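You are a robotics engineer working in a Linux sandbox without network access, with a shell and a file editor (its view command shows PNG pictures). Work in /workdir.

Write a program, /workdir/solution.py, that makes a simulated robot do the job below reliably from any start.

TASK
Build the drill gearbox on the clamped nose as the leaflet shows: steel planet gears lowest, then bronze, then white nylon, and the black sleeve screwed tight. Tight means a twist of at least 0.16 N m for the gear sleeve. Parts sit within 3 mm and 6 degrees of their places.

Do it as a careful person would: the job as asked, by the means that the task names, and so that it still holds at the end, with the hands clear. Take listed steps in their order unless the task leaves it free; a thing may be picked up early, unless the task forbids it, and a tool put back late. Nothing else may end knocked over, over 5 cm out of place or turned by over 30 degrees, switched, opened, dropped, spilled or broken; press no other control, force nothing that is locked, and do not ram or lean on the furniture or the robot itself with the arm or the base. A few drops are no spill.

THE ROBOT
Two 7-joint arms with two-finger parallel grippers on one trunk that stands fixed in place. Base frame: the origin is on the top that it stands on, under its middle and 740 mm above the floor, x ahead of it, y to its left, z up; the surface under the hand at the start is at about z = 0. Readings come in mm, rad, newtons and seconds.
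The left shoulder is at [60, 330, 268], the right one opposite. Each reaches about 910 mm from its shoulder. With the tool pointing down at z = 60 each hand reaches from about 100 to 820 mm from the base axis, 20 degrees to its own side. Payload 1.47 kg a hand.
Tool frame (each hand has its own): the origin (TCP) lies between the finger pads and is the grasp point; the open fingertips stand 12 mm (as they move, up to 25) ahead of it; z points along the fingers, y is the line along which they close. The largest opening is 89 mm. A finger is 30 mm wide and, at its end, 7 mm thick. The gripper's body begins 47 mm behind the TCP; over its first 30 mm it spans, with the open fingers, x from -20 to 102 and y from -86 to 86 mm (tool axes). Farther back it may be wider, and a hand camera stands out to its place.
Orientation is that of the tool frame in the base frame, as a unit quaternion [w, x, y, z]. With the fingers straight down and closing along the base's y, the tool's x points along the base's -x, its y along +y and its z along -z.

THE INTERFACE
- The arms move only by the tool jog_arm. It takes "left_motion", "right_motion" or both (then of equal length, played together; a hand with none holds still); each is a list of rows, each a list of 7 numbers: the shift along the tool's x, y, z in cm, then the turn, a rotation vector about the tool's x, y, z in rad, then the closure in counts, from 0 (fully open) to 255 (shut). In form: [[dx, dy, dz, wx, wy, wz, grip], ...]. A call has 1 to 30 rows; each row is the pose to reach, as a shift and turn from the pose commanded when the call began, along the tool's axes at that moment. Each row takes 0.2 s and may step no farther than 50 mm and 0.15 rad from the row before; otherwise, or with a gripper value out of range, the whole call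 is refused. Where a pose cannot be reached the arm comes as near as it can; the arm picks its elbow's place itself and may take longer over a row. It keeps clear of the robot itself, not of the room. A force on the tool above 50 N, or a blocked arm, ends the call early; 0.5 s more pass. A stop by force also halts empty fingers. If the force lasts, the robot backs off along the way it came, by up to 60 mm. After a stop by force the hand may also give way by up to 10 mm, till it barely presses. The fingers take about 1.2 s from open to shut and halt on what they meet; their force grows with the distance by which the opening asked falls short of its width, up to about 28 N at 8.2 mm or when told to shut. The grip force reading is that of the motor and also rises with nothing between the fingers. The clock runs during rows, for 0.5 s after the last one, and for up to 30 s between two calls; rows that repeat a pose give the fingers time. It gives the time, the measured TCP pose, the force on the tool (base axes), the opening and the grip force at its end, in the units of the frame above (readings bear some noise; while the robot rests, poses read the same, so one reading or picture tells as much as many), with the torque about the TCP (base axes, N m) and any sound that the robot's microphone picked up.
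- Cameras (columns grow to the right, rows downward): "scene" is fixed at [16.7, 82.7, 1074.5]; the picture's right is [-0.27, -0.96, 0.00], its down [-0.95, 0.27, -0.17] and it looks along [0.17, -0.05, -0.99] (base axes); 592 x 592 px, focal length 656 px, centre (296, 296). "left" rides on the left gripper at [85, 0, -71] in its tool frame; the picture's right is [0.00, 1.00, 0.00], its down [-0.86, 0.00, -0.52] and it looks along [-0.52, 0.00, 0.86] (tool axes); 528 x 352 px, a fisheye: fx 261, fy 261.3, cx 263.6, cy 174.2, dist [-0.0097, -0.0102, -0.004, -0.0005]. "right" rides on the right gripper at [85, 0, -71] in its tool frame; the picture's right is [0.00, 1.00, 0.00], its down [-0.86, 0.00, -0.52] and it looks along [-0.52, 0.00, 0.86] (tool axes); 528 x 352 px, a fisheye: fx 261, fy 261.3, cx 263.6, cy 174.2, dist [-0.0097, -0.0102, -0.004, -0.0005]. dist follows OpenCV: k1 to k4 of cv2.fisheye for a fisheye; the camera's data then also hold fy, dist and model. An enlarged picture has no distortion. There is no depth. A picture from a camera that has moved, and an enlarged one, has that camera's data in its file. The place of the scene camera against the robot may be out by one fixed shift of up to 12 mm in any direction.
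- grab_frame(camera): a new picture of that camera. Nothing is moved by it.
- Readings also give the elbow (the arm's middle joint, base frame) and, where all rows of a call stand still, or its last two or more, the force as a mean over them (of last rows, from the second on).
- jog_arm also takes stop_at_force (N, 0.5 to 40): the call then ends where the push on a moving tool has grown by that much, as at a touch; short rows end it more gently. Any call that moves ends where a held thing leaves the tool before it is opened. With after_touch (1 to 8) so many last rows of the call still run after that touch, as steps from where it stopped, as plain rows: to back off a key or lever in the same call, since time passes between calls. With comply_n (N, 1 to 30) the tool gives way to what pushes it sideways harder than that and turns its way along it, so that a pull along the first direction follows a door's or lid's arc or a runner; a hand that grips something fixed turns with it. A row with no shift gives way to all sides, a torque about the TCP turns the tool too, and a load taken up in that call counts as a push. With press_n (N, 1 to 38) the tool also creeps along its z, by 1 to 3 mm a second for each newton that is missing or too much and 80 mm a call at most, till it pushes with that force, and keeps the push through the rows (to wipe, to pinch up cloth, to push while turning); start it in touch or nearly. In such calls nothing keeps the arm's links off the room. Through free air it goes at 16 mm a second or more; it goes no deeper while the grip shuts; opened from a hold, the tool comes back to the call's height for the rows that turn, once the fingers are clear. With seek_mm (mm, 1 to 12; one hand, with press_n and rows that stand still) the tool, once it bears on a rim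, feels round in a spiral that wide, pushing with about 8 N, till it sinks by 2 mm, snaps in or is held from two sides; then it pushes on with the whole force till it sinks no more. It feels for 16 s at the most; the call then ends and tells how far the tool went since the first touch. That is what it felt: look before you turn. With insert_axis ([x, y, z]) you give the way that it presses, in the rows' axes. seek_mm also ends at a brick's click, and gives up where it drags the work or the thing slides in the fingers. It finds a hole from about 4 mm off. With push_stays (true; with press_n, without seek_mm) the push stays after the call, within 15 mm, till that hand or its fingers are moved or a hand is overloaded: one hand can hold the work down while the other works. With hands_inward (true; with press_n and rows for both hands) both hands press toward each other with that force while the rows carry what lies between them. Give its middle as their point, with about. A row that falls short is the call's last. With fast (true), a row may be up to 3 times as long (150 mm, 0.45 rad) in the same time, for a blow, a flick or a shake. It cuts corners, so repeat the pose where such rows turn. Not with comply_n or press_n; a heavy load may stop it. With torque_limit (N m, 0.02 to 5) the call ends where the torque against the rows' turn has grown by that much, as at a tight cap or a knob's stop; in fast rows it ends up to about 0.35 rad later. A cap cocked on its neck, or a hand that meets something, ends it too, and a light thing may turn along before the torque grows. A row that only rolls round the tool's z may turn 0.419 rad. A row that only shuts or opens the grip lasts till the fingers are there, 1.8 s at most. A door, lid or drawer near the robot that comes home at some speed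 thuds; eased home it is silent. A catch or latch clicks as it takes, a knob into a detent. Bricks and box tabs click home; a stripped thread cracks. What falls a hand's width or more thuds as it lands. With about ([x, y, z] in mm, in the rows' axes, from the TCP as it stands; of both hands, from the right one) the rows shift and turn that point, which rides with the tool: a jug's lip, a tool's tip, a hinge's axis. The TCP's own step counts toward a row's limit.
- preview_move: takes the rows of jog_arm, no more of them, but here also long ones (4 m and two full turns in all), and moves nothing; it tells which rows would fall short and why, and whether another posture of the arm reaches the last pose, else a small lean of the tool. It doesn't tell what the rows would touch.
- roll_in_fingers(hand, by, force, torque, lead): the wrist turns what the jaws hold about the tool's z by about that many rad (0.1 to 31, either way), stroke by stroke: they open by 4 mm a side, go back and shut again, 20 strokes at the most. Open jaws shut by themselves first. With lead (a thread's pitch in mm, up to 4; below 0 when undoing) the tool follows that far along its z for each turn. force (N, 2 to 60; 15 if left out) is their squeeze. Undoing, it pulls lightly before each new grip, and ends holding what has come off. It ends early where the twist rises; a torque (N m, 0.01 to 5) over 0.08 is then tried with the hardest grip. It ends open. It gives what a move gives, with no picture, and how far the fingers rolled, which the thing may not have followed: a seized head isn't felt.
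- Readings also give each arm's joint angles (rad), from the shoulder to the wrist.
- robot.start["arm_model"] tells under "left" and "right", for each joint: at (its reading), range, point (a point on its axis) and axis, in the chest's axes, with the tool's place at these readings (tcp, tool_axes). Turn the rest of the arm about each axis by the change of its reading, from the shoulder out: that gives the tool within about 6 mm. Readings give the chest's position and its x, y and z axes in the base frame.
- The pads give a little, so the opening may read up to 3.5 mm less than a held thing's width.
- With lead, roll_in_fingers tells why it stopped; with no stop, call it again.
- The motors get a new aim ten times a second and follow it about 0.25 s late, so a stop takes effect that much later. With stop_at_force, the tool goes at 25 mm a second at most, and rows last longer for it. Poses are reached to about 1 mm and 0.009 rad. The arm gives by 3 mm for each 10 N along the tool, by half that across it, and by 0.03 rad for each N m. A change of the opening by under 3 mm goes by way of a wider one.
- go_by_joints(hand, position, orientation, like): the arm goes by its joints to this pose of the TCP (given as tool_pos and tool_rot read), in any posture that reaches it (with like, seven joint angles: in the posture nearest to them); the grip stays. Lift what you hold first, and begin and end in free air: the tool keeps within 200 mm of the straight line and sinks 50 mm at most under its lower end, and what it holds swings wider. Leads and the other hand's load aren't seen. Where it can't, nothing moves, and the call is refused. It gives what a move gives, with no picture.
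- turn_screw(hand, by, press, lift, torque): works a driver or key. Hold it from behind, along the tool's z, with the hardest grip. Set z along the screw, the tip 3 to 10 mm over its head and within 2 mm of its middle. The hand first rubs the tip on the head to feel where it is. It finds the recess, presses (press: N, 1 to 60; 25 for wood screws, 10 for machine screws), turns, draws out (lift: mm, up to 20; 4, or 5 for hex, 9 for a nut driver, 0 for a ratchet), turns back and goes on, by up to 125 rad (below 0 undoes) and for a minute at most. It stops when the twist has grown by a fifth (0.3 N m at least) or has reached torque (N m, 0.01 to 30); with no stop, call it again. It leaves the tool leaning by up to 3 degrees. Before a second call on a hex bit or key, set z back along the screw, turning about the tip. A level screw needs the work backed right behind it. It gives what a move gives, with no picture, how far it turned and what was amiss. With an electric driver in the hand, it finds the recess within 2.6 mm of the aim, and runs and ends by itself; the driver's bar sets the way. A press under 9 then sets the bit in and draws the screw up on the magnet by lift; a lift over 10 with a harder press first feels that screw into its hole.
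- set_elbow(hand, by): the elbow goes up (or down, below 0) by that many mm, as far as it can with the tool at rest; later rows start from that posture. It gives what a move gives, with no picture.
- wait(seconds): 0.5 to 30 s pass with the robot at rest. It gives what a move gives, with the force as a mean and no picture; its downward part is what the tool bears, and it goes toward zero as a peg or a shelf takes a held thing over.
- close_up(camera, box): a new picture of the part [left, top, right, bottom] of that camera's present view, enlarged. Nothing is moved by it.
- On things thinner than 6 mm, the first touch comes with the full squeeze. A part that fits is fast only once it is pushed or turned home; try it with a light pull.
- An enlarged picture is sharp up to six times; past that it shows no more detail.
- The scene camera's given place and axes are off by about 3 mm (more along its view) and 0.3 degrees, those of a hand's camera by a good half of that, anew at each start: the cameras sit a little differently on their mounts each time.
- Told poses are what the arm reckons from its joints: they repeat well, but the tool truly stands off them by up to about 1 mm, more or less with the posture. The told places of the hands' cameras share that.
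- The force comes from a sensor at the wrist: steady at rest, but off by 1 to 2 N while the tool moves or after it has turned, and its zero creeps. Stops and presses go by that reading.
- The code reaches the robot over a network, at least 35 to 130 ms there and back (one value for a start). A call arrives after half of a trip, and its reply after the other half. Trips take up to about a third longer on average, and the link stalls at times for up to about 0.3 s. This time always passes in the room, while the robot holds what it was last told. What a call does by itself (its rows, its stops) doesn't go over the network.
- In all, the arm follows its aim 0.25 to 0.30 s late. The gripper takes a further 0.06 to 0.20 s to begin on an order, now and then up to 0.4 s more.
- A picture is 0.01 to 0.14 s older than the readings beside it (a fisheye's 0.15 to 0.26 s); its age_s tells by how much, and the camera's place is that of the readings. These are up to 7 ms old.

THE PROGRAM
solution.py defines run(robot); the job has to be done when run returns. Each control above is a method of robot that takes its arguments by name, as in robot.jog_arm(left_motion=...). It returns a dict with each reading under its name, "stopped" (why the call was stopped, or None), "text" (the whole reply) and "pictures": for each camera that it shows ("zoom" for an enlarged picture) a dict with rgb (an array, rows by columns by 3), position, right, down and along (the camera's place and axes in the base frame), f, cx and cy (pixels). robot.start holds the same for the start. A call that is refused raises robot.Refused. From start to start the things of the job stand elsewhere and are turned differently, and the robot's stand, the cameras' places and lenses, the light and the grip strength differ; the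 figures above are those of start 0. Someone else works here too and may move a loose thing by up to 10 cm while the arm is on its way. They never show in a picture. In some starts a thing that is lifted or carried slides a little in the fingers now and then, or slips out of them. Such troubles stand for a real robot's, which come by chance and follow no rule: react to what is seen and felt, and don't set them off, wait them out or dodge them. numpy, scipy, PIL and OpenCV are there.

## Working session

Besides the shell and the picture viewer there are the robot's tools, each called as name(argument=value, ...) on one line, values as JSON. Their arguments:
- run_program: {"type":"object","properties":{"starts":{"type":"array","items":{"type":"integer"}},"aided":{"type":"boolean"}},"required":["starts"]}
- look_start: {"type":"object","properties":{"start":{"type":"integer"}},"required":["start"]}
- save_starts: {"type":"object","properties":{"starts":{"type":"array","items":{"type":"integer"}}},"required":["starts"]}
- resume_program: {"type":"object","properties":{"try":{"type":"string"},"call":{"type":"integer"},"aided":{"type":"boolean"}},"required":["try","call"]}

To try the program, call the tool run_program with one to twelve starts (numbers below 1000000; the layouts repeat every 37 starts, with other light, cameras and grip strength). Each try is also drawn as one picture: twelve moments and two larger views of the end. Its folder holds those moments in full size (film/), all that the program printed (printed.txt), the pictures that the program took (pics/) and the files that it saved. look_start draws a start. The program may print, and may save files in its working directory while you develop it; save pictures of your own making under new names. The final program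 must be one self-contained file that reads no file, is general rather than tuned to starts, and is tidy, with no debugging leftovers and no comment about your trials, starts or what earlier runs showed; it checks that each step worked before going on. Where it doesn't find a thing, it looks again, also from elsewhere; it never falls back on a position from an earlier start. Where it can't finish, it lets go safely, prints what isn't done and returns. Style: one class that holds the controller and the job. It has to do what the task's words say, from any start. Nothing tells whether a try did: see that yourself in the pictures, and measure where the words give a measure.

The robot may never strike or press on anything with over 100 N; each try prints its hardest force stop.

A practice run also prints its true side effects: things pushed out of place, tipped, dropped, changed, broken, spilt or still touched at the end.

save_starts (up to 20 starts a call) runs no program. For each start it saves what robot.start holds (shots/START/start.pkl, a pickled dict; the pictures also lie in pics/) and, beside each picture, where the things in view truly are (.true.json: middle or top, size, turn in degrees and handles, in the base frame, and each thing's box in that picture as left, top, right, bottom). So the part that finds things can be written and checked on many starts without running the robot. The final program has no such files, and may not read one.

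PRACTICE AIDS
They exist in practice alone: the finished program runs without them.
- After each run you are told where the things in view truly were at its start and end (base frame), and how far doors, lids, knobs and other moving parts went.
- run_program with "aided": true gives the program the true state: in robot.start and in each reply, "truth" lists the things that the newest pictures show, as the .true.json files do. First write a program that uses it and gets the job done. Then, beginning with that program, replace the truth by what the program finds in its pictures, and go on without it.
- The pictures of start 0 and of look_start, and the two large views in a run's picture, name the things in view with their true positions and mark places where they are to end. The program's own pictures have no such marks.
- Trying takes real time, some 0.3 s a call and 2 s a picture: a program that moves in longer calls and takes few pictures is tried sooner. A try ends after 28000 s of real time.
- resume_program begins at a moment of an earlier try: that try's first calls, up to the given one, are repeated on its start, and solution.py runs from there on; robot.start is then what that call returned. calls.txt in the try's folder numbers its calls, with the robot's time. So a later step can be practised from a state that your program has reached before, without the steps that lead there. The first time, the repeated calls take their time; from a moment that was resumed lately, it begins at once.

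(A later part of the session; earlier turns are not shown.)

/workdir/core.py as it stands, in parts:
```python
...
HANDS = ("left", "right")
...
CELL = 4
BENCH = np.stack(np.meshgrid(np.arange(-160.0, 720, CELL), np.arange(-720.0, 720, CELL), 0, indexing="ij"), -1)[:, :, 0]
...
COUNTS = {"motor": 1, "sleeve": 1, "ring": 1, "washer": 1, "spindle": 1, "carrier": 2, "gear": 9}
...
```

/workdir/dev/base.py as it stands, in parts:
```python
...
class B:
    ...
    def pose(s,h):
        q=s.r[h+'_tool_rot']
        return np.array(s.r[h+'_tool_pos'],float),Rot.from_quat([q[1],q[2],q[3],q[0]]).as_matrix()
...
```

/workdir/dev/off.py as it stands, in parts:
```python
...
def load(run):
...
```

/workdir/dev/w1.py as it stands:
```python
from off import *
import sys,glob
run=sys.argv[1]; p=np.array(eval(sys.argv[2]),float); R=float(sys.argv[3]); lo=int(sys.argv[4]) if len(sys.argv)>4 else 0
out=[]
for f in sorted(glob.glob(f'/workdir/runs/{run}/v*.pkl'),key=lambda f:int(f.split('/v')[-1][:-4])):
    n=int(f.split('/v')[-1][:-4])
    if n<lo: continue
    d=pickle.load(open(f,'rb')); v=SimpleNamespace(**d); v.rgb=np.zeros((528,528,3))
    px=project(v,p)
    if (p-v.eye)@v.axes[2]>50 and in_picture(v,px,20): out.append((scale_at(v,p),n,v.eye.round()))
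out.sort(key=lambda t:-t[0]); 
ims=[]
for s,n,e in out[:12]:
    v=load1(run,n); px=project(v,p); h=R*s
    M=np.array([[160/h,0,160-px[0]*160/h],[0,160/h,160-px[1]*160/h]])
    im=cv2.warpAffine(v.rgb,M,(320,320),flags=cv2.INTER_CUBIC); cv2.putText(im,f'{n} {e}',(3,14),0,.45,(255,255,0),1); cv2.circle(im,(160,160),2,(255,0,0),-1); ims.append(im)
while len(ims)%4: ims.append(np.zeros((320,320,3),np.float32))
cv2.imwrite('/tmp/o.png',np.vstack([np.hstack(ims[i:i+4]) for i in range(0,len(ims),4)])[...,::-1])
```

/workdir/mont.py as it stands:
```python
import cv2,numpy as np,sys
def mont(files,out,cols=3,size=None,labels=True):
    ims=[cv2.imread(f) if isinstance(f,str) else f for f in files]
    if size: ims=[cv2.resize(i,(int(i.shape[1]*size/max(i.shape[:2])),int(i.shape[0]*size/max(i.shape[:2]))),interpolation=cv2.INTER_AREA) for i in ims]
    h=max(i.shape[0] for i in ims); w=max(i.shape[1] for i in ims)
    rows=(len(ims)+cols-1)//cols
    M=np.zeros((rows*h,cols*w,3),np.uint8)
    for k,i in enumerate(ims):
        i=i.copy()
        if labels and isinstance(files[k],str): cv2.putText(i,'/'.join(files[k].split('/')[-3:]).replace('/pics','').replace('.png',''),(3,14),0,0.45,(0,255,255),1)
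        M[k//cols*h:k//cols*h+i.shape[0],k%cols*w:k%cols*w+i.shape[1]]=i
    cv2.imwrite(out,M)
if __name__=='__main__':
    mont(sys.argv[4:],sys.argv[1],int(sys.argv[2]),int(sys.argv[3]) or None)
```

```bash
cd /workdir && cat src/7_planner.py
```

```text
    # ------------------------------------------------------------ planning

    def placement(self, hand, shape, in_hand, targets):
        """The best way to set a part, held so, onto one of some targets; None if there is none.

        The tool's pose in it is that with the part right home; it is let go by release above that.
        A part is best laid down with its top away from the robot, to be stood up from there.
        """
        upright = inverse(in_hand)
        hinge = unit(upright[:3, 1] * [1, 1, 0])
        opened = gripper(round(shape.width + LET_GO))
        choices = []
        for target, tilt in ((target, tilt) for target in targets for tilt in target.tilts):
            tools = spin(Z, compass(24)) @ spin(hinge, tilt) @ upright
            parts = tools[0] @ in_hand
            tools[:, :3, 3] += target.place - Z * lowest(parts, shape.skin)
            if tilt_of(tools[0]) < np.pi - MOST_LEAN:
                continue
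            joints, reached = solve(self.arms[hand], tools)
            costs = 0.8 * (np.pi - tilt_of(tools[0])) + 0.3 * abs(tilt) + self.effort(hand, joints) + target.cost
            costs += 0.25 * (tools[:, :2, 0] @ unit(target.place - self.nose.pose[:3, 3] * [1, 1, 0] - Z * target.place[2])[:2] + 1) * target.on_pin
            ways = (tools @ in_hand)[:, :2, 2]
            costs += 0.6 * (length(ways) - ways[:, 0])
            choices += [(costs[k], tools[k], joints[k], target) for k in np.flatnonzero(reached)]
        best = None
        for cost, tool, joints, target in sorted(choices, key=lambda choice: choice[0]):
            if best and cost >= best.cost:
                break
            releases = np.array(target.releases, float)
            raised = frame(np.outer(releases, Z)) @ tool
            gaps = np.minimum(self.clearance(hand, raised, opened.skin, target.skip), lowest(raised, opened.corners))
            totals = cost + target.haste * (releases - releases[0]) + 0.15 * np.maximum(2.5 - gaps, 0) + 100 * (gaps < 0.6)
            k = totals.argmin()
            above = frame(np.outer([0.5, 1], Z) * target.hover) @ tool
            if (totals[k] < (best.cost if best else 100) and self.clearance(hand, above, opened.coarse).min() > 2
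                    and solve(self.arms[hand], above, joints)[1].all() and self.arm_room(hand, joints[None])[0] > 0):
                best = SimpleNamespace(cost=totals[k], tool=tool, release=releases[k], target=target)
        return best

    def plan(self, thing, targets):
        """The best grasp of a thing with which it can be set onto one of the targets, or None.

        Either face of a gear on its edge may become its top.
        """
        poses, grasps = [thing.pose], []
        if looks(thing.shape, thing.pose)[0] is GEAR_ON_EDGE:
            poses.append(upended(thing.shape, thing.pose))
        for thing.pose in poses:
            grasps.append(self.best_grasp(thing, targets))
        which = np.argmin([grasp.cost if grasp else np.inf for grasp in grasps])
        thing.pose = poses[which]
        return grasps[which]

    def best_grasp(self, thing, targets):
        """The grasp of a thing that costs least together with setting it onto one of the targets, or None."""
        shape, axis = thing.shape, thing.pose[:3, 2]
        level = unit(np.cross(Z, axis) if abs(axis[2]) < 0.997 else np.cross(axis, X))
        base = thing.pose.copy()
        base[:3, :2] = np.column_stack([np.cross(level, axis), level])
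        lean, side = (grid.ravel() for grid in np.meshgrid(wrap(compass(24)), [0, -6, 6, -8.5, 8.5, -11.5, 11.5]))
        pad = np.outer(side, X) + Z * (fingertip(shape.width) - shape.bite)
        holds = frame(Z * shape.hold) @ spin(Y, lean) @ spin(X, np.pi) @ frame(-pad)
        tools = (base @ spin(Z, compass(24))[:, None] @ holds).reshape(-1, 4, 4)
        hold = np.arange(len(tools)) % len(holds)
        closed = gripper(round(shape.width))
        slant, skew, floor = np.pi - tilt_of(tools), np.abs(tools[:, 2, 1]), lowest(tools, closed.corners)
        costs = 0.6 * slant + 2 * skew + (0.004 * side ** 2 / shape.width * 14)[hold] + 0.15 * np.maximum(2.5 - floor, 0)
        order = np.flatnonzero((slant < MOST_LEAN) & (skew < 0.55) & (floor > 0.9))
        placements, choices = {}, []
        for hand in HANDS if len(order) else ():
            joints, reached = solve(self.arms[hand], tools[order])
            totals = costs[order] + self.effort(hand, joints) + 0.8 * np.maximum(np.abs(lean[hold[order]]) - max(targets[0].tilts), 0)
            choices += [(totals[k], hand, order[k], joints[k]) for k in np.flatnonzero(reached)]
        best = None
        for bound, hand, k, joints in sorted(choices, key=lambda choice: choice[0]):
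            if best and bound >= best.cost - 0.25:
                break
            key = hand, hold[k]
            if placements.get(key, True) is None or any(self.tried(thing, tools[k], hand)):
                continue
            grasp = self.try_grasp(hand, thing, tools[k], joints, shape.width)
            if grasp is None:
                continue
            if key not in placements:
                placements[key] = self.placement(hand, shape, inverse(holds[hold[k]]), targets)
            if placements[key]:
                grasp.cost += costs[k] + self.effort(hand, joints[None])[0] + placements[key].cost
                best = grasp if best is None or grasp.cost < best.cost else best
        return best

    def best_nip(self, gear):
        """The best grasp of a gear's top with the very tips of the fingers, or None. The tips lean, with their
        lower corners on the bench. A gear on its edge is taken by its faces."""
        width, top, headings = gear.shape.width, 9, compass(48)
        if looks(gear.shape, gear.pose)[0] is GEAR_ON_EDGE:
            width, top, headings = 9, 13, np.arctan2(-gear.pose[0, 2], gear.pose[1, 2]) + compass(2)
        heading, lean, side = (grid.ravel() for grid in np.meshgrid(headings, np.arange(-0.6, 0.61, 0.02), np.arange(-12, 12.1, 1)))
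        level = 15 * np.abs(np.sin(lean)) - side * np.sin(lean)
        places = apply(gear.pose, gear.shape.middle) * [1, 1, 0] + np.outer(level, Z)
        tools = frame(places) @ spin(Z, heading) @ spin(Y, lean) @ spin(X, np.pi) @ frame(-np.outer(side, X) - Z * fingertip(width))
        costs = np.maximum(level + 5 - top, 0) + 0.3 * np.maximum(np.abs(side) - 8, 0) + np.abs(lean)
        corners, choices = gripper(round(width + 5)).corners, []
        for hand in HANDS:
            order = np.flatnonzero(top - level > 2.2)
            for points in (corners[corners[:, 2] > 20], corners[::4], corners):
                order = order[self.clearance(hand, tools[order], points, [gear]) > 0.8]
            order = order[costs[order].argsort()[:300]]
            joints, reached = solve(self.arms[hand], tools[order])
            totals = costs[order] + self.effort(hand, joints)
            choices += [(totals[k], hand, order[k], joints[k]) for k in np.flatnonzero(reached)]
        best = None
        for bound, hand, k, joints in sorted(choices, key=lambda choice: choice[0]):
            if best and bound >= best.cost - 0.5:
                break
            grasp = not any(self.tried(gear, tools[k], hand)) and self.try_grasp(hand, gear, tools[k], joints, width)
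            if grasp:
                grasp.cost += bound
                best = grasp if best is None or grasp.cost < best.cost else best
        return best

    def tried(self, thing, tool, hand):
        """For each grasp of a thing that failed: whether this one is much the same."""
        return [hand == used and length(turn_of(inverse(failed) @ tool)) < 0.2 for used, failed in thing.failures]

    def try_grasp(self, hand, thing, tool, joints, width):
        """A grasp of some width at this tool pose with the best opening and its cost, or None if something is in the way."""
        shape = thing.shape
        if self.clearance(hand, tool, gripper(round(width + 5)).coarse, [thing])[0] < 0.8:
            return None
        back = 30 + fingertip(width) - apply(inverse(tool) @ thing.pose, shape.skin)[:, 2].min()
        way = tool @ frame(np.outer([0, 0.15, 0.3, 0.5, 0.75, 1], -Z * back))
        closed = gripper(round(width))
        squeezed = self.clearance(hand, tool, closed.skin, [thing])[0]
        carried = apply(inverse(tool) @ thing.pose, shape.skin)
        best = None
        for gap, cost in ((4.5, 0), (2.5, 0.35)):
            opened = gripper(round(width + 2 * gap))
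            room = min(self.clearance(hand, way[:2], opened.skin, [thing]).min(), squeezed + 1.5,
                       self.clearance(hand, way[2:], opened.coarse, [thing]).min())
            cost += 0.12 * max(6 - room, 0) + 0.4 * max(2 - room, 0)
            if room > 0.8 and (best is None or cost < best.cost):
                best = SimpleNamespace(cost=cost, hand=hand, tool=tool, standoff=way[-1], width=width, opening=width + 2 * gap)
        if best is None or distance(gripper(round(best.opening)), np.eye(4), carried).min() < 0.5:
            return None
        lifted = frame(Z * LIFT) @ way[:4]
        eye = apply(way[-1], CAMERA[:3, 3])
        unseen = np.any([hidden(*other, apply(thing.pose, shape.skin[::5]), eye, 0) for other in self.blockers(tool[:3, 3], [thing])] or [[0]], 0)
        best.cost += 2 * max(unseen.mean() - 0.25, 0)
        fits = (self.clearance(None, lifted, carried, [thing]).min() > -1 and unseen.mean() < 0.7
                and self.clearance(hand, lifted, closed.coarse, [thing]).min() > 0.5
                and solve(self.arms[hand], way[-1], joints)[1][0] and self.arm_room(hand, joints[None])[0] > 0)
        return best if fits else None

    # ------------------------------------------------------------ picking

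    def holds(self, hand, shape):
        return -4 < self.opening(hand) - shape.width < 2.5

    def refit(self, hand, thing, reach):
        """Looks closely at a loose thing and corrects its pose. Tells whether it is there."""
        shape = thing.shape
        middle = apply(thing.pose, shape.middle)
        view = self.picture(hand, middle, shape.size + reach)
        blockers = self.blockers(middle, [thing])
        pose, support = locate(view, shape, [thing.pose], spread(reach, 1), [4, 4, 3, 0.08, 0.08, 0.3], blockers)
        resting = self.rest(view, shape, pose)
        level = abs(pose[2, 2]) > 0.998
        flat = spin(X, np.pi * (pose[2, 2] < 0))
        resting = moved(resting, [0, 0, 0], leaning(pose, flat) * level, apply(resting, shape.middle))
        doubt = [4, 4, 0.1, 0.004, 0.004, 0.3] if level else [4, 4, 0.4, 0.05, 0.05, 0.3]
        resting, borne = refine([view], looks(shape, pose)[0], resting, doubt, (0.8, 0.5, 0.3), blockers)
        if apply(pose - resting, shape.middle)[2] < 3 or borne > support - 0.1:
            pose, support = resting, borne
        LOG('refit', thing.kind, P6(thing.pose), '->', P6(pose), '%.2f' % support)
        if support < SEEN:
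            return False
        thing.pose = pose
        if thing.kind in END_MARKS:
            as_is, other = (refine([view], END_MARKS[thing.kind], way, [0.2] * 3 + [0.003] * 3, (0.5, 0.3), blockers)[1]
                            for way in (pose, upended(shape, pose)))
            LOG('marks %.2f %.2f' % (as_is, other))
            thing.pose = upended(shape, pose) if other > as_is + 0.25 else pose
        if thing.kind == "gear":
            self.note_shade(view, thing, pose)
        return True

    def inspect(self, grasp, thing):
        """Corrects the poses of a thing and of the loose ones that a grasp comes near. Tells whether it is there."""
        if not self.refit(grasp.hand, thing, 9):
            return False
        fingers = apply(grasp.tool, gripper(round(grasp.opening)).coarse)
        for other in self.loose():
            if other is not thing and distance(other.shape, other.pose, fingers).min() < 5:
                self.refit(grasp.hand, other, 4)
        return True

    def look_ahead(self, grasp, thing):
        """Looks round a thing from above all parts, since things may have been moved. Tells whether any was."""
        hand = gripper(round(grasp.opening))
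        rise = frame(np.outer(np.linspace(0, max(self.floor + 3 - lowest(grasp.standoff, hand.corners), 0), 5), Z)) @ grasp.standoff
        free = np.cumprod(self.clearance(grasp.hand, rise[1:], hand.coarse) > 6).sum()
        self.travel(grasp.hand, rise[free], grasp.opening)
        before = list(self.things)
        view = self.picture(grasp.hand, apply(thing.pose, thing.shape.middle), 100)
        self.strike_off([view])
        self.recognise([view], COUNTS, 0.8)
        return [*map(id, before)] != [*map(id, self.things)]

    def approach(self, thing, plan):
        """Takes a hand to a thing and looks at it. Returns the grasp that a plan then gives, or None."""
        grasp = plan(thing)
        for visit in range(5):
            if grasp is None:
                return None
            looked = None
            try:
                if visit or not self.look_ahead(grasp, thing):
                    self.travel(grasp.hand, grasp.standoff, grasp.opening)
                    looked = grasp
            except Setback:
                thing.failures.append((grasp.hand, grasp.tool))
                raise
            if not among(thing, self.things) or looked and not self.inspect(looked, thing):
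                self.forget(thing)
                raise Setback(f"the {thing.kind} isn't where it was")
            grasp = plan(thing)
            if grasp and looked and grasp.hand == looked.hand and (visit > 2 or alike(looked.standoff, grasp.standoff, 25, 0.3)):
                return grasp
        raise Setback(f"the {thing.kind} looks different each time")

    def descend(self, grasp, dip):
        """Takes the open fingers to a grasp, and by dip beyond it unless they touch down. Tells whether they got there."""
        hand = grasp.hand
        self.order[hand] = closure(grasp.opening)
        if not alike(self.tool(hand), grasp.standoff, 6, 0.06):
            self.go(hand, grasp.standoff)
        self.move(hand, grasp.tool @ frame(-Z * (length((grasp.standoff - grasp.tool)[:3, 3]) - 24)), rest=1)
        self.move(hand, grasp.tool @ frame(Z * dip), step=5, rest=1, stop_at_force=6)
        return apply(inverse(grasp.tool), self.tool(hand)[:3, 3])[2] > -1.5

    def pick(self, thing, grasp):
        """Grips a thing and lifts it clear."""
        hand, shape = grasp.hand, thing.shape
        if self.descend(grasp, shape.dip):
            self.grip(hand, -1)
        if self.order[hand] < 255 or not self.holds(hand, shape):
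            thing.failures.append((hand, grasp.tool))
            self.grip(hand, grasp.opening)
            self.move(hand, grasp.standoff)
            raise Setback(f"the fingers didn't close on the {thing.kind}")
        thing.in_hand = inverse(self.tool(hand)) @ thing.pose
        thing.in_hand[1, 3] -= apply(thing.in_hand, Z * shape.hold)[1]
        self.forget(thing)
        self.load[hand] = thing
        lifted = moved(self.tool(hand), Z * LIFT)
        away = moved(grasp.standoff, Z * LIFT)
        self.follow(hand, between(self.tool(hand), lifted, 6) + between(lifted, away, 15))
        self.check_load(hand)

    def forget(self, thing):
        self.traces += [thing.pose[:3, 3]] * among(thing, self.things)
        self.things = [other for other in self.things if other is not thing]

    def check_load(self, hand):
        if not self.holds(hand, self.load[hand].shape):
            raise Setback(f"the {self.load[hand].kind} slipped out")

    def measure_load(self, hand, view):
        """Corrects where the held thing sits in the fingers from a view. Returns by how far it was out."""
        thing = self.load[hand]
        shape, axes = thing.shape, view.tool[:3, :3]
        expected = view.tool @ thing.in_hand
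        pivot = apply(expected, Z * shape.hold)
        near = spread(3, 0.6, axes[:, 0], axes[:, 1])
        pose, support = locate(view, shape, [expected], near, [2, 2, 0.3, 0.03, 0.06, 0.3], basis=axes)
        if support < 0.65:
            wide = np.array([across * axes[:, 1] + down * axes[:, 2] for across in (-1, 0, 1) for down in np.arange(-14, 14.1, 0.7)])
            guesses = [moved(expected, [0, 0, 0], axes[:, 1] * swing, pivot) for swing in (0, -0.1, 0.1, -0.2, 0.2, -0.35, 0.35, -0.5, 0.5)]
            slid, better = locate(view, shape, guesses, wide, [3, 1, 5, 0.05, 0.3, 0.3], basis=axes)
            if better > support:
                pose, support = slid, better
        if support < SEEN:
            raise Setback(f"the {thing.kind} can't be made out in the fingers")
        thing.in_hand = inverse(view.tool) @ pose
        LOG('held', thing.kind, P6(thing.in_hand), '%.2f' % support)
        return pose

    # ------------------------------------------------------------ setting down

    def aim(self, hand, target):
        """Measures the held part and its seat in one picture. Returns the tool's pose with the part home."""
        thing = self.load[hand]
        shape = thing.shape
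        view = self.picture_of(hand, np.vstack([apply(self.tool(hand) @ thing.in_hand, shape.skin), target.landmarks]))
        held = self.measure_load(hand, view)
        self.sight(view, target.base, [(shape, held)])
        return moved(view.tool, apply(target.base.pose, target.local) - held[:3, 3], leaning(held, frame()), held[:3, 3])

    def sight(self, view, base, blockers):
        """Corrects the pose of a seated part from a view. Tells whether it was made out."""
        gears = [thing for thing in self.things if thing.base is base and thing.kind == "gear"]
        shape, guesses = base.shape, [base.pose]
        if shape.folds == 3:
            top = plate_top(shape)
            pins = [PINS[length(apply(base.pose, PINS + Z * top) - gear.pose[:3, 3]).argmin()] for gear in gears]
            shape = make_shape([*shape.solids, *(tube(7.5, top, top + 9, hole=2.7, at=pin, edges="T") for pin in pins)])
            guesses = base.pose @ spin(Z, np.arange(-0.3, 0.31, 0.03))
        blockers = blockers + self.blockers(base.pose[:3, 3], [base, self.clamp, *gears])
        pose, support = locate(view, shape, guesses, spread(3, 0.6), [1.5, 1.5, 0.1, 0.003, 0.003, 0.3], blockers)
        LOG('sight', base.kind, P6(pose), '%.2f' % support)
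        if support > SEEN:
            upright = moved(pose, Z * (base.pose - pose)[2, 3], leaning(pose, frame()))
            self.carry_along(base, upright if base.shape.folds == 3 else frame(upright[:3, 3]))
        return support > SEEN

    def carry_along(self, base, pose):
        """Takes a seated part to a new pose, and the gears on its pins with it."""
        for thing in self.things:
            if thing.base is base and thing.kind == "gear":
                thing.pose = pose @ inverse(base.pose) @ thing.pose
        base.pose = pose

    def insert(self, hand, targets):
        """Takes the held part to a seat and into it. Returns that target, also if the part slips out right over it."""
        thing = self.load[hand]
        way = self.placement(hand, thing.shape, thing.in_hand, targets)
        if way is None:
            raise Setback(f"the {thing.kind} can't be seated as it is held")
        try:
            self.travel(hand, moved(way.tool, Z * way.target.hover))
            self.lower(hand, way)
        except Setback:
            if self.holds(hand, thing.shape) or length((self.tool(hand) - way.tool)[:2, 3]) > 15:
                raise
        return way.target

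    def lower(self, hand, way):
        """Lowers the held part onto its seat till it is in far enough."""
        thing, target = self.load[hand], way.target
        shape = thing.shape
        for across, along in MISSES:
            self.check_load(hand)
            home = self.aim(hand, target)
            home = moved(home, across * home[:3, 1] + along * unit(np.cross(home[:3, 1], Z)))
            poised = moved(home, Z * (shape.entry + shape.dip + 2.5))
            self.move(hand, poised, step=10, rest=1)
            self.move(hand, moved(home, Z * way.release), step=1.5 if shape.entry < 12 else 3, rest=1, stop_at_force=12)
            self.check_load(hand)
            height = (self.tool(hand) - home)[2, 3]
            LOG('insert', thing.kind, 'release', way.release, 'height %.2f' % height, P6(thing.in_hand))
            if height < max(shape.enough, way.release + 1):
                return
            self.move(hand, moved(home, Z * target.hover), step=10, rest=3)
        raise Setback(f"the {thing.kind} doesn't go in")

    def let_go(self, hand):
        """Opens the fingers, at first so little that they guide the thing as it settles, and takes them up and away."""
        thing, self.load[hand] = self.load[hand], None
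        thing.pose = self.tool(hand) @ thing.in_hand
        self.things.append(thing)
        for slack in (1.8, LET_GO):
            self.grip(hand, thing.shape.width + slack)
        self.move(hand, moved(self.tool(hand), Z * (25 + apply(thing.pose, thing.shape.skin)[:, 2].max()
                                                    - apply(thing.pose, Z * thing.shape.hold)[2])), step=12, rest=3)
        return thing

    def seats(self, kind, base):
        """The free seats for a kind of part on a seated one."""
        shape = SHAPES[kind]
        places = [Z * SEAT_LEVELS[kind]]
        if kind == "gear":
            top = plate_top(base.shape)
            taken = [thing.pose[:3, 3] for thing in self.things if thing.base is base]
            places = [pin + Z * top for pin in PINS if all(length(apply(base.pose, pin + Z * top) - at) > 10 for at in taken)]
        elif kind == "carrier":
            places = [Z * plate_top(base.shape)]
        rim = apply(base.pose, base.shape.skin[base.shape.skin[:, 2] > base.shape.skin[:, 2].max() - 13])
        lowest_release = {"gear": 2.5, "carrier": 1, "spindle": 2, "washer": 2, "sleeve": 2}.get(kind, -2)
        skip = [thing for thing in self.things if thing.kind == {"sleeve": "motor", "washer": "ring"}.get(kind)]
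        return [make_target(apply(base.pose, place), base=base, local=place, skip=skip, on_pin=kind == "gear", landmarks=rim,
                            releases=np.linspace(lowest_release, max(shape.enough - 0.5, lowest_release), 8),
                            hover=shape.entry + HOVER[kind], haste=0.5 / shape.enough) for place in places]
```

```bash
cd /workdir && sed -n 290,350p runs/053_start94/log.txt | cut -c1-200; ./py w1.py 053_start94 "(142,-351,5)" 60 260
```

```text
STEP ('gear', 'bronze') 
plan gear [129.8 -280.5 0.0|tilt 0.4 yaw 3] 0.5s None
plan gear [129.8 -280.5 0.0|tilt 0.4 yaw 3] 0.5s None
plan gear [129.8 -280.5 0.0|tilt 0.4 yaw 3] 0.5s None
nip [129.8 -280.5 0.0|tilt 0.4 yaw 3] 11.3s None
  #245 prev r n19 6.3s [214.1 -110.2 137.9|tilt 14.8 yaw -71] F [-0.2, 0.0, -0.1] Tz -0.01 w 19.5 0.1 q3 0.02 q6 0.81 ['ok']
  #246 jog_ r n22 3.2s [286.7 -647.4 328.0|tilt 0.3 yaw -54] F [-0.7, -0.3, 0.4] Tz -0.02 w 19.5 0.1 q3 -0.95 q6 1.54 
  #247 prev l n16 0.6s [287.5 646.7 327.3|tilt 0.3 yaw 54] F [0.0, -0.4, 0.2] Tz 0.04 w 44.6 0.0 q3 -0.46 q6 1.40 ['ok']
  #248 jog_ l n30 4.8s [196.7 -242.7 116.6|tilt 0.0 yaw 0] F [0.2, -0.7, 0.4] Tz 0.05 w 40.3 0.2 q3 0.58 q6 1.00 
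  #249 jog_ l n4 0.8s [188.3 -247.5 111.0|tilt 0.0 yaw 0] F [0.4, -0.4, 0.2] Tz 0.05 w 40.3 0.1 q3 0.58 q6 1.00 
  #250 jog_ l n2 0.7s [187.2 -247.2 87.1|tilt 0.0 yaw 0] F [0.4, -0.5, 0.1] Tz 0.04 w 40.3 0.1 q3 0.56 q6 0.95 
  #251 jog_ l n5 1.3s [187.0 -247.7 71.4|tilt 0.0 yaw 0] F [-0.1, -0.1, -0.1] Tz 0.0 w 40.3 0.1 q3 0.55 q6 0.92 
  #252 jog_ l n1 1.1s [187.1 -247.6 71.3|tilt 0.0 yaw 0] F [-0.1, 2.2, 3.2] Tz -0.04 w 26.1 27.9 q3 0.55 q6 0.92 
  #253 jog_ l n6 2.5s [200.7 -247.4 71.4|tilt 0.0 yaw -0] F [-0.1, -0.9, -0.4] Tz -0.08 w 26.1 27.9 q3 0.54 q6 0.92 
  #254 jog_ l n1 0.9s [200.6 -247.4 71.3|tilt 0.0 yaw -0] F [-0.1, -0.2, -0.4] Tz 0.0 w 40.3 0.1 q3 0.54 q6 0.92 
  #255 jog_ l n4 0.8s [199.8 -247.3 111.1|tilt 0.0 yaw -0] F [-0.2, 0.0, 0.0] Tz 0.0 w 40.3 0.1 q3 0.57 q6 1.00 
  #256 prev l n16 0.7s [199.8 -247.3 111.1|tilt 0.0 yaw -0] F [-0.2, 0.0, 0.0] Tz 0.0 w 40.3 0.1 q3 0.57 q6 1.00 ['ok']
  #257 jog_ l n30 4.2s [313.4 626.9 327.9|tilt 0.4 yaw 54] F [0.2, 0.2, -0.4] Tz -0.01 w 40.3 0.0 q3 -0.45 q6 1.40 
  #258 jog_ l n4 1.1s [286.2 647.1 328.0|tilt 0.1 yaw 55] F [-0.1, 0.2, -0.1] Tz 0.0 w 40.3 0.1 q3 -0.50 q6 1.40 
  #259 prev r n23 0.2s [286.7 -647.3 328.0|tilt 0.3 yaw -54] F [-0.4, 0.1, 0.1] Tz -0.03 w 19.5 0.1 q3 -0.95 q6 1.54 ['ok']
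  #260 jog_ r n26 3.4s [130.2 -237.3 179.5|tilt 19.0 yaw 90] F [-0.1, 0.2, 0.1] Tz -0.02 w 88.8 0.0 q3 -0.12 q6 1.64 
CONFIRM gear [129.7 -280.1 0.0|tilt 0.2 yaw 3] 0.70 261
  #262 prev r n7 1.1s [130.2 -237.3 179.5|tilt 19.0 yaw 90] F [-0.1, 0.2, 0.1] Tz -0.02 w 88.8 0.0 q3 -0.12 q6 1.64 ['ok']
  #263 jog_ r n10 1.7s [148.1 -261.1 155.0|tilt 19.1 yaw 45] F [0.0, -0.1, -0.3] Tz -0.03 w 88.8 0.0 q3 -0.23 q6 1.57 
FOUND gear [129.9 -279.7 0.0|tilt 0.1 yaw 3] 0.93 0.77 264
MISSING [] total 549 mount [0.76 0.53 0.43] [ 1.99  0.26 -2.99] offset [-0.49 -0.32  0.  ]
  #265 prev r n23 0.5s [148.1 -261.1 155.0|tilt 19.1 yaw 45] F [0.0, -0.1, -0.3] Tz -0.03 w 88.8 0.0 q3 -0.23 q6 1.57 ['ok']
  #266 jog_ r n26 3.3s [48.4 -719.9 327.3|tilt 0.4 yaw -92] F [-0.5, -0.2, 0.4] Tz -0.03 w 88.8 0.1 q3 -0.99 q6 1.67 
  #267 prev l n8 0.1s [286.3 647.0 328.0|tilt 0.1 yaw 55] F [0.2, -0.1, -0.4] Tz -0.01 w 40.3 0.1 q3 -0.50 q6 1.40 ['ok']
  #268 jog_ l n11 1.4s [49.0 719.4 328.1|tilt 0.0 yaw 92] F [0.2, 0.0, -0.5] Tz -0.02 w 40.3 0.1 q3 -0.74 q6 1.43 
SETBACK the gear can't be reached
plan gear [129.9 -279.7 0.0|tilt 0.1 yaw 3] 0.9s None
plan gear [129.9 -279.7 0.0|tilt 0.1 yaw 3] 0.8s None
plan gear [129.9 -279.7 0.0|tilt 0.1 yaw 3] 0.5s None
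nip [129.9 -279.7 0.0|tilt 0.1 yaw 3] 12.1s ('left', 'cost 3.78', '[139.9 -269.7 28.7|tilt 17.2 yaw 45]', 23.0)
  #269 prev l n20 6.3s [49.0 719.4 328.1|tilt 0.0 yaw 92] F [0.2, 0.0, -0.5] Tz -0.02 w 40.3 0.1 q3 -0.74 q6 1.43 ['ok']
  #270 jog_ l n30 4.6s [368.8 -92.7 219.0|tilt 11.3 yaw 40] F [0.0, -0.1, -0.3] Tz -0.01 w 23.8 0.1 q3 0.58 q6 0.99 
  #271 jog_ l n12 2.2s [147.0 -262.9 86.9|tilt 17.4 yaw 45] F [0.2, -0.1, -0.1] Tz -0.02 w 23.8 0.0 q3 0.57 q6 0.63 
  #273 prev l n3 1.9s [147.0 -262.9 86.9|tilt 17.4 yaw 45] F [0.2, -0.1, -0.1] Tz -0.02 w 23.8 0.0 q3 0.57 q6 0.63 ['ok']
  #274 jog_ l n6 1.5s [147.3 -261.9 61.2|tilt 17.0 yaw 45] F [0.0, 0.1, -0.2] Tz -0.01 w 23.8 0.0 q3 0.54 q6 0.58 
refit gear [129.9 -279.7 0.0|tilt 0.1 yaw 3] -> [137.6 -272.7 0.2|tilt 0.0 yaw 15] 0.09
SETBACK the gear isn't where it was
  #276 prev l n21 0.8s [147.3 -261.9 61.2|tilt 17.0 yaw 45] F [0.0, 0.1, -0.2] Tz -0.01 w 23.8 0.0 q3 0.54 q6 0.58 ['ok']
  #277 jog_ l n30 3.7s [352.2 504.7 431.7|tilt 0.2 yaw 84] F [0.0, 0.0, -0.1] Tz -0.02 w 23.8 0.1 q3 -0.26 q6 1.71 
  #278 jog_ l n15 2.1s [48.5 719.6 328.1|tilt 0.1 yaw 92] F [-0.5, 0.3, -0.6] Tz -0.02 w 23.8 0.1 q3 -0.86 q6 1.47 
  #279 prev r n19 0.3s [48.5 -719.9 327.3|tilt 0.4 yaw -92] F [-0.4, 0.1, 0.1] Tz -0.02 w 88.8 0.0 q3 -0.99 q6 1.67 ['ok']
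  #280 jog_ r n30 3.4s [205.1 -369.7 342.4|tilt 10.9 yaw 106] F [-0.4, 0.2, -0.2] Tz -0.02 w 88.8 0.1 q3 -0.50 q6 2.04 
  #281 jog_ r n10 1.3s [182.6 -299.5 315.3|tilt 15.4 yaw 150] F [0.1, 0.9, 0.3] Tz 0.04 w 88.8 0.1 q3 -0.52 q6 2.00 
  #283 prev r n8 0.2s [182.6 -299.5 315.3|tilt 15.4 yaw 150] F [0.1, 0.9, 0.3] Tz 0.04 w 88.8 0.1 q3 -0.52 q6 2.00 ['ok']
  #284 jog_ r n11 1.7s [150.2 -31.2 314.7|tilt 15.3 yaw 150] F [-0.3, 0.2, -0.2] Tz 0.01 w 88.8 0.1 q3 -0.39 q6 1.34 
  #286 prev r n19 0.7s [150.2 -31.2 314.7|tilt 15.3 yaw 150] F [-0.3, 0.2, -0.2] Tz 0.01 w 88.8 0.1 q3 -0.39 q6 1.34 ['ok']
  #287 jog_ r n30 4.5s [302.8 -341.1 336.7|tilt 10.8 yaw -49] F [-0.3, 0.4, 0.3] Tz -0.03 w 88.8 0.0 q3 -0.31 q6 1.58 
  #288 jog_ r n10 1.7s [280.2 -399.0 338.7|tilt 10.5 yaw -90] F [-0.4, 0.5, 0.2] Tz -0.03 w 88.8 0.0 q3 -0.29 q6 1.63 
  #290 prev r n3 0.2s [280.2 -399.0 338.7|tilt 10.5 yaw -90] F [-0.4, 0.5, 0.2] Tz -0.03 w 88.8 0.0 q3 -0.29 q6 1.63 ['ok']
  #291 jog_ r n6 1.4s [347.9 -358.3 338.5|tilt 10.2 yaw -90] F [-0.3, -0.1, 0.3] Tz -0.03 w 88.8 0.1 q3 -0.22 q6 1.51 
  #293 prev r n5 0.2s [347.9 -358.3 338.5|tilt 10.2 yaw -90] F [-0.3, -0.1, 0.3] Tz -0.03 w 88.8 0.1 q3 -0.22 q6 1.51 ['ok']
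  #294 jog_ r n8 1.4s [200.0 -302.6 338.2|tilt 10.5 yaw -90] F [-0.4, 0.4, 0.2] Tz -0.03 w 88.8 0.0 q3 -0.07 q6 1.80 
CONFIRM gear [216.6 -261.1 18.8|tilt 90.3 yaw -46] 0.61 289
  #296 prev r n10 1.8s [200.0 -302.6 338.2|tilt 10.5 yaw -90] F [-0.4, 0.4, 0.2] Tz -0.03 w 88.8 0.0 q3 -0.07 q6 1.80 ['ok']
  #297 jog_ r n13 2.1s [215.1 -263.8 171.0|tilt 10.3 yaw -30] F [-1.0, 0.1, 0.4] Tz -0.04 w 88.8 0.0 q3 -0.17 q6 1.36 
MISSING ['gear'] total 639 mount [0.76 0.53 0.43] [ 1.99  0.26 -2.99] offset [-0.49 -0.32  0.  ][ WARN:0@0.453] global loadsave.cpp:1063 imwrite_ Unsupported depth image for selected encoder is fallbacked to CV_8U.
```

View /tmp/o.png

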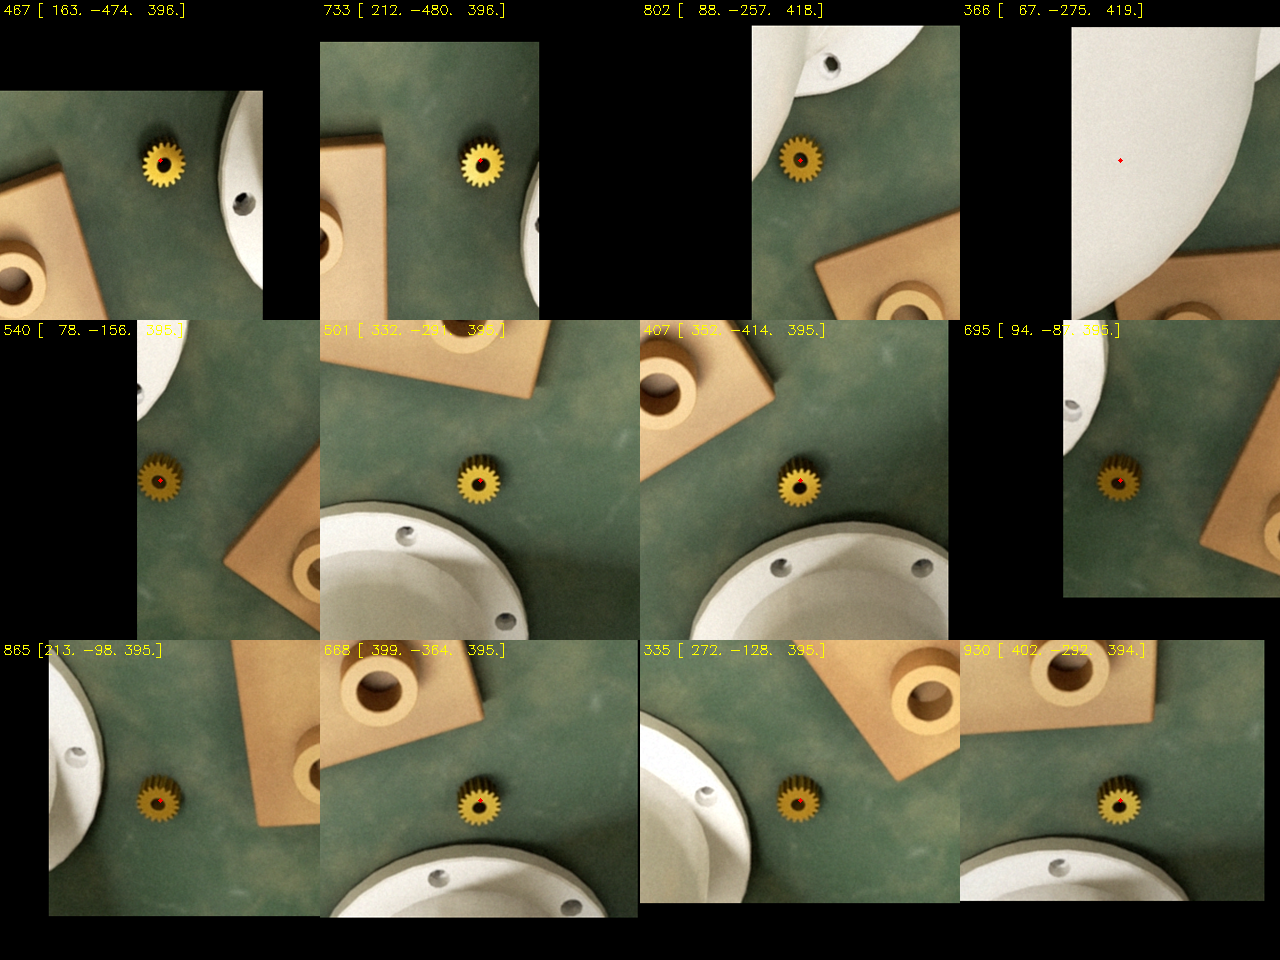

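```bash
cd /workdir && cat src/3_arm.py; sed -n 1,30p src/1_geometry.py; cat dev/sub.py; cat build.sh; sed -n 1,14p runs/053_start101/log.txt | cut -c1-260
```

```text
# ---------------------------------------------------------------- arm kinematics

ELBOW_UP = np.array([0, 0, 0, 2.2, 0, 0.8, 0])
ROWS_A_RAD = np.array([12, 12, 5, 11, 7, 9, 8])
JOINTS_FROM = np.array([-2.6, -1.7, -3, 0.6, -2.2, 0.25, -2.8])
JOINTS_TO = np.array([2.6, 1.9, 3, 3.1, 2.2, 2.7, 2.8])
LIMB_RADII = np.clip(44 + 25 * (np.arange(42) - 12), 44, 103)
SWINGS = [0.95, 1.6, 0.4]


def arm_model(start, hand):
    """An arm's joints in the base frame."""
    told = start["arm_model"][hand]
    chest = frame(start["chest position"], turn_of(np.transpose(start["chest axes"])))
    tool = frame(told["tcp"], turn_of(np.transpose(told["tool_axes"])))
    return SimpleNamespace(at=np.array(told["at"]), limits=np.array(told["range"]), tool=chest @ tool,
                           points=apply(chest, np.array(told["point"])),
                           axes=unit(np.array(told["axis"]) @ chest[:3, :3].T))


def forward(arm, joints):
    """For rows of joint angles: the tool's poses, and the joints' places and axes."""
    pose, places, axes = np.tile(np.eye(4), (len(joints), 1, 1)), [], []
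    for point, axis, angle in zip(arm.points, arm.axes, (joints - arm.at).T):
        places.append(pose[:, :3, :3] @ point + pose[:, :3, 3])
        axes.append(pose[:, :3, :3] @ axis)
        pose = pose @ frame(point, np.outer(angle, axis)) @ frame(-point)
    return pose @ arm.tool, np.stack(places, 1), np.stack(axes, 1)


def solve(arm, poses, seed=None):
    """Elbow-up joint angles for tool poses, and whether each lies well inside the joints' limits."""
    poses = np.reshape(poses, (-1, 4, 4))
    joints = np.zeros((len(poses), 7)) + (ELBOW_UP if seed is None else seed)
    if seed is None:
        wrist = poses[:, :3, 3] - 240 * poses[:, :3, 2] - arm.points[0]
        joints[:, 0] = arm.axes[0, 2] * np.arctan2(wrist[:, 1], wrist[:, 0])
        rest = inverse(forward(arm, joints)[0]) @ poses
        joints[:, 6] = np.arctan2(rest[:, 1, 0] - rest[:, 0, 1], rest[:, 0, 0] + rest[:, 1, 1])
    for _ in range(14):
        tool, places, axes = forward(arm, joints)
        error = np.hstack([(poses - tool)[:, :3, 3] / 300, turn_of(poses @ inverse(tool))])
        if (np.abs(error) < 1e-4).all():
            break
        slopes = np.concatenate([np.cross(axes, tool[:, None, :3, 3] - places) / 300, axes], -1)
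        slopes[:, 2] = 0
        step = slopes @ np.linalg.solve(slopes.transpose(0, 2, 1) @ slopes + 1e-3 * np.eye(6), error[..., None])
        joints += step[..., 0] / np.maximum(1, np.abs(step).max(1) / 0.4)
    if seed is None:
        joints[:, 6] = wrap(joints[:, 6])
    inside = (joints > np.maximum(arm.limits[:, 0], JOINTS_FROM)) & (joints < np.minimum(arm.limits[:, 1], JOINTS_TO))
    return joints, (length(error) < 3e-3) & inside.all(1)


def limbs(arm, joints):
    """For rows of joint angles: the middles of balls that fill the arm from shoulder to wrist."""
    tool, places, axes = forward(arm, joints)
    shoulder = places[:, [1]] + axes[:, [1]] * np.array([[-86], [86]])
    chain = np.concatenate([shoulder, places[:, [1, 2, 3, 4, 6]], (tool[:, :3, 3] - 200 * tool[:, :3, 2])[:, None]], 1)
    share = np.linspace(0, 1, 6)[:, None]
    return (chain[:, :-1, None] + np.diff(chain, axis=1)[:, :, None] * share).reshape(len(joints), -1, 3)


def glide(corners, step):
    """Rows of joint angles along straight lines through corners, about so many rows of a move apart."""
    return np.vstack([np.linspace(a, b, int(length((b - a) * ROWS_A_RAD) / step) + 2) for a, b in zip(corners, corners[1:])])


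def stations(arm, ends, postures):
    """Joint angles through which a way between two poses may lead: round about both, and high up."""
    found = []
    for pose, posture in zip(ends, postures):
        ways = unit(np.vstack([Z, -pose[:3, 2], Z - pose[:3, 2], on_circle(1, compass(8)) + 0.25 * Z, on_circle(1, compass(8)) + 1.2 * Z]))
        shifts = np.vstack([ways * 45, ways * 110, ways[:3] * 180, ways[:3] * 260])
        joints, reached = solve(arm, frame(shifts) @ pose, posture)
        found.append(joints[reached])
    first, last = postures
    for share, (reach, height) in product((0, 0.5, 1), ((260, 60), (400, 60), (330, 180))):
        swing = (first + (last - first) * share)[0] * arm.axes[0, 2]
        aloft = solve(arm, frame(arm.points[0] + on_circle(reach, swing) + Z * height) @ spin(X, np.pi))[0][0]
        found.append([[*aloft[:6], roll] for roll in np.linspace(first[6], last[6], 3)])
    return np.vstack(found)


def shortest_way(nodes, free):
    """The corners of a short way from the first of some rows of joint angles to the second, or None.
    Links are checked as they are needed; those that pass near a blocked one become dearer."""
    nodes = np.vstack([nodes[:2], nodes[2:][free(nodes[2:])]])
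    spans = cdist(nodes * ROWS_A_RAD, nodes * ROWS_A_RAD)
    costs, passed = spans + 1, set()
    for end in (0, 1):
        heading = unit((nodes - nodes[end]) * ROWS_A_RAD) / ROWS_A_RAD
        blocked = ~free(nodes[end] + heading * 0.5) | ~free(nodes[end] + heading * np.minimum(spans[:, [end]], 2))
        costs[end, blocked] = costs[blocked, end] = np.inf
    for _ in range(300):
        before = dijkstra(costs, indices=1, return_predecessors=True)[1]
        if before[0] < 0:
            break
        way = [0]
        while way[-1] != 1:
            way.append(before[way[-1]])
        for link in (link for link in zip(way, way[1:]) if link not in passed):
            lines = (glide(nodes[list(link)], step) for step in (2.5, 0.4))
            blocked = next(filter(len, (line[~free(line)] for line in lines)), None)
            if blocked is not None:
                apart = length((nodes - blocked[len(blocked) // 2]) * ROWS_A_RAD)
                costs += 2 * np.exp(spans - apart - apart[:, None])
                costs[link] = costs[link[::-1]] = np.inf
                break
            passed.add(link)
        else:
            return nodes[way]
    return None


def parking(arm, swing):
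    """The tool's pose while an arm waits, swung out to its own side by so much."""
    shoulder = arm.points[0]
    return frame(shoulder + Z * 60) @ spin(Z, np.sign(shoulder[1]) * swing) @ frame(X * 390) @ spin(X, np.pi)


def other_than(hand):
    return HANDS[hand == "left"]


"""Builds the drill gearbox on the clamped nose.

The hand cameras survey the bench, and every part is found by matching the edges of its shape.
Each part is then gripped, measured in the fingers, lowered onto its place under a force guard
and checked there. Lengths are in mm, angles in rad; a pose is a 4 x 4 matrix in the base frame.
"""
import re
from functools import lru_cache, partial
from itertools import product
from types import SimpleNamespace

import cv2
import numpy as np
from scipy import ndimage
from scipy.linalg import block_diag
from scipy.optimize import linear_sum_assignment
from scipy.sparse.csgraph import dijkstra
from scipy.spatial.distance import cdist
from scipy.spatial.transform import Rotation

X, Y, Z = np.eye(3)
HANDS = ("left", "right")
Setback = RuntimeError


# ---------------------------------------------------------------- poses

def frame(position=(0, 0, 0), turn=(0, 0, 0)):
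    """The pose (or poses) with this position and this rotation vector."""
    position, turn = np.broadcast_arrays(np.asarray(position, float), np.asarray(turn, float))
def sub(f,a,b,n=1):
    f='/workdir/src/'+[x for x in __import__('os').listdir('/workdir/src') if x.startswith(str(f))][0] if isinstance(f,int) else f
    s=open(f).read(); assert a in s,(f,a); open(f,'w').write(s.replace(a,b,n))
def cut(f,a,b,new):
    f='/workdir/src/'+[x for x in __import__('os').listdir('/workdir/src') if x.startswith(str(f))][0] if isinstance(f,int) else f
    s=open(f).read(); i=s.index(a); j=s.index(b,i+1) if b else len(s); open(f,'w').write(s[:i]+new+s[j:])
#!/bin/bash
cd /workdir; cat src/[0-9]*.py > core.py; cat core.py ${1:+dev/trace.py} $1 > solution.py; python3 -c "import ast;ast.parse(open('solution.py').read())"; wc -l solution.py
WALL 12:07:35
  #1 prev l n19 0.9s [526.5 391.3 275.5|tilt 0.1 yaw -180] F [0.0, 0.0, 0.0] Tz 0.0 w 88.8 0.1 q3 -1.94 q6 1.76 ['ok']
  #2 jog_ l n30 4.2s [398.9 456.6 398.0|tilt 0.3 yaw 58] F [1.4, 0.4, -0.3] Tz 0.01 w 88.8 0.1 q3 -2.37 q6 1.70 
  #3 jog_ l n10 1.6s [287.0 645.9 328.6|tilt 0.1 yaw 54] F [1.8, 0.4, -0.3] Tz 0.02 w 88.8 0.0 q3 -2.54 q6 1.41 
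  #4 prev r n18 0.2s [513.2 -66.3 351.0|tilt 0.0 yaw 180] F [0.1, 0.0, 0.0] Tz -0.01 w 88.8 0.0 q3 0.43 q6 1.49 ['ok']
  #5 jog_ r n30 3.2s [370.1 -601.2 334.0|tilt 1.3 yaw -18] F [0.2, 0.0, 0.4] Tz -0.01 w 88.8 0.1 q3 -0.19 q6 1.40 
  #6 jog_ r n9 1.7s [286.5 -647.3 327.8|tilt 0.2 yaw -54] F [0.2, 0.1, 0.3] Tz -0.01 w 88.8 0.1 q3 -0.26 q6 1.38 
  #7 prev r n20 0.2s [286.5 -647.3 327.8|tilt 0.2 yaw -54] F [0.2, 0.1, 0.3] Tz -0.01 w 88.8 0.1 q3 -0.26 q6 1.38 ['ok']
  #8 jog_ r n23 3.1s [139.2 -428.4 314.8|tilt 15.4 yaw -180] F [0.0, -0.3, 0.0] Tz -0.02 w 88.8 0.0 q3 0.29 q6 1.87 
  #10 prev r n10 0.2s [139.2 -428.4 314.8|tilt 15.4 yaw -180] F [0.0, -0.3, 0.0] Tz -0.02 w 88.8 0.0 q3 0.29 q6 1.87 ['ok']
  #11 jog_ r n13 2.0s [395.5 -373.7 315.0|tilt 15.4 yaw -120] F [0.2, -0.2, 0.2] Tz -0.02 w 88.8 0.1 q3 0.74 q6 1.48 
  #13 prev r n18 0.3s [395.5 -373.7 315.0|tilt 15.4 yaw -120] F [0.2, -0.2, 0.2] Tz -0.02 w 88.8 0.1 q3 0.74 q6 1.48 ['ok']
  #14 jog_ r n30 4.3s [125.1 -194.7 324.2|tilt 11.4 yaw 78] F [0.2, 0.1, 0.2] Tz 0.0 w 88.8 0.0 q3 0.07 q6 1.71 
  #15 jog_ r n8 1.8s [92.2 -197.6 315.6|tilt 15.5 yaw 105] F [0.1, 0.0, 0.1] Tz 0.01 w 88.8 0.2 q3 -0.01 q6 1.74 
```

```bash
cd /workdir && cat > dev/z2.py <<'EOF'
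from off import *
import glob
for f in sorted(glob.glob('/workdir/runs/05[0-3]_start*/s00.pkl')):
    d=pickle.load(open(f,'rb')); m=d['mat']; c=BENCH[m]
    P=np.array([t.pose[:3,3] for t in d['things'] if t.kind in COUNTS])
    e=ndimage.distance_transform_edt(m)*CELL
    ed=ndimage.map_coordinates(e,((P-BENCH[0,0])[:,:2]/CELL).T,order=1)
    print(f.split('/')[-2],'mat x',c[:,0].min(),c[:,0].max(),'y',c[:,1].min(),c[:,1].max(),'parts x %.0f %.0f y %.0f %.0f'%(P[:,0].min(),P[:,0].max(),P[:,1].min(),P[:,1].max()),'edge',np.sort(ed)[:4].round(), 'sides',np.round(d['sides']))
for f in sorted(glob.glob('/workdir/shots/*/start.pkl')):
    s=pickle.load(open(f,'rb'))
    q=np.array([s[h+'_joint angles'] for h in HANDS])
    if (np.abs(q[:,2])>.9).any() or (np.abs(q[:,4])>.9).any(): print(f.split('/')[-2],q[0],q[1])
EOF
./py z2.py
```

```text
053_start87 mat x -64.0 648.0 y -444.0 516.0 parts x 21 453 y -211 194 edge [ 89. 111. 148. 172.] sides [-401.  384.]
053_start93 mat x -64.0 648.0 y -292.0 668.0 parts x 107 411 y -144 419 edge [152. 172. 175. 187.] sides [-334.  609.]
053_start94 mat x -60.0 652.0 y -492.0 468.0 parts x 94 406 y -362 189 edge [134. 158. 173. 194.] sides [-552.  379.]
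053_start96 mat x -60.0 644.0 y -388.0 564.0 parts x 68 400 y -305 237 edge [ 87. 132. 134. 153.] sides [-495.  427.]
053_start97 mat x -64.0 648.0 y -392.0 568.0 parts x 77 407 y -246 270 edge [145. 149. 150. 174.] sides [-436.  460.]
053_start99 mat x -60.0 652.0 y -292.0 664.0 parts x 42 424 y -168 425 edge [106. 128. 144. 154.] sides [-358.  615.]
101 [ 1.12  1.09 -1.94  1.84  1.01  1.76  2.28] [ 0.14  0.18  0.43  1.49 -0.07  1.49 -2.56]
27 [-1.47 -0.38  1.08  2.09  0.35  1.25  2.61] [ 0.62 -0.18  0.07  2.05  0.01  1.27 -2.46]
4 [ 1.3  -0.9  -0.98  2.25 -0.71  1.51 -2.54] [ 0.55  0.2   0.19  1.69 -0.04  1.25 -2.4 ]
```

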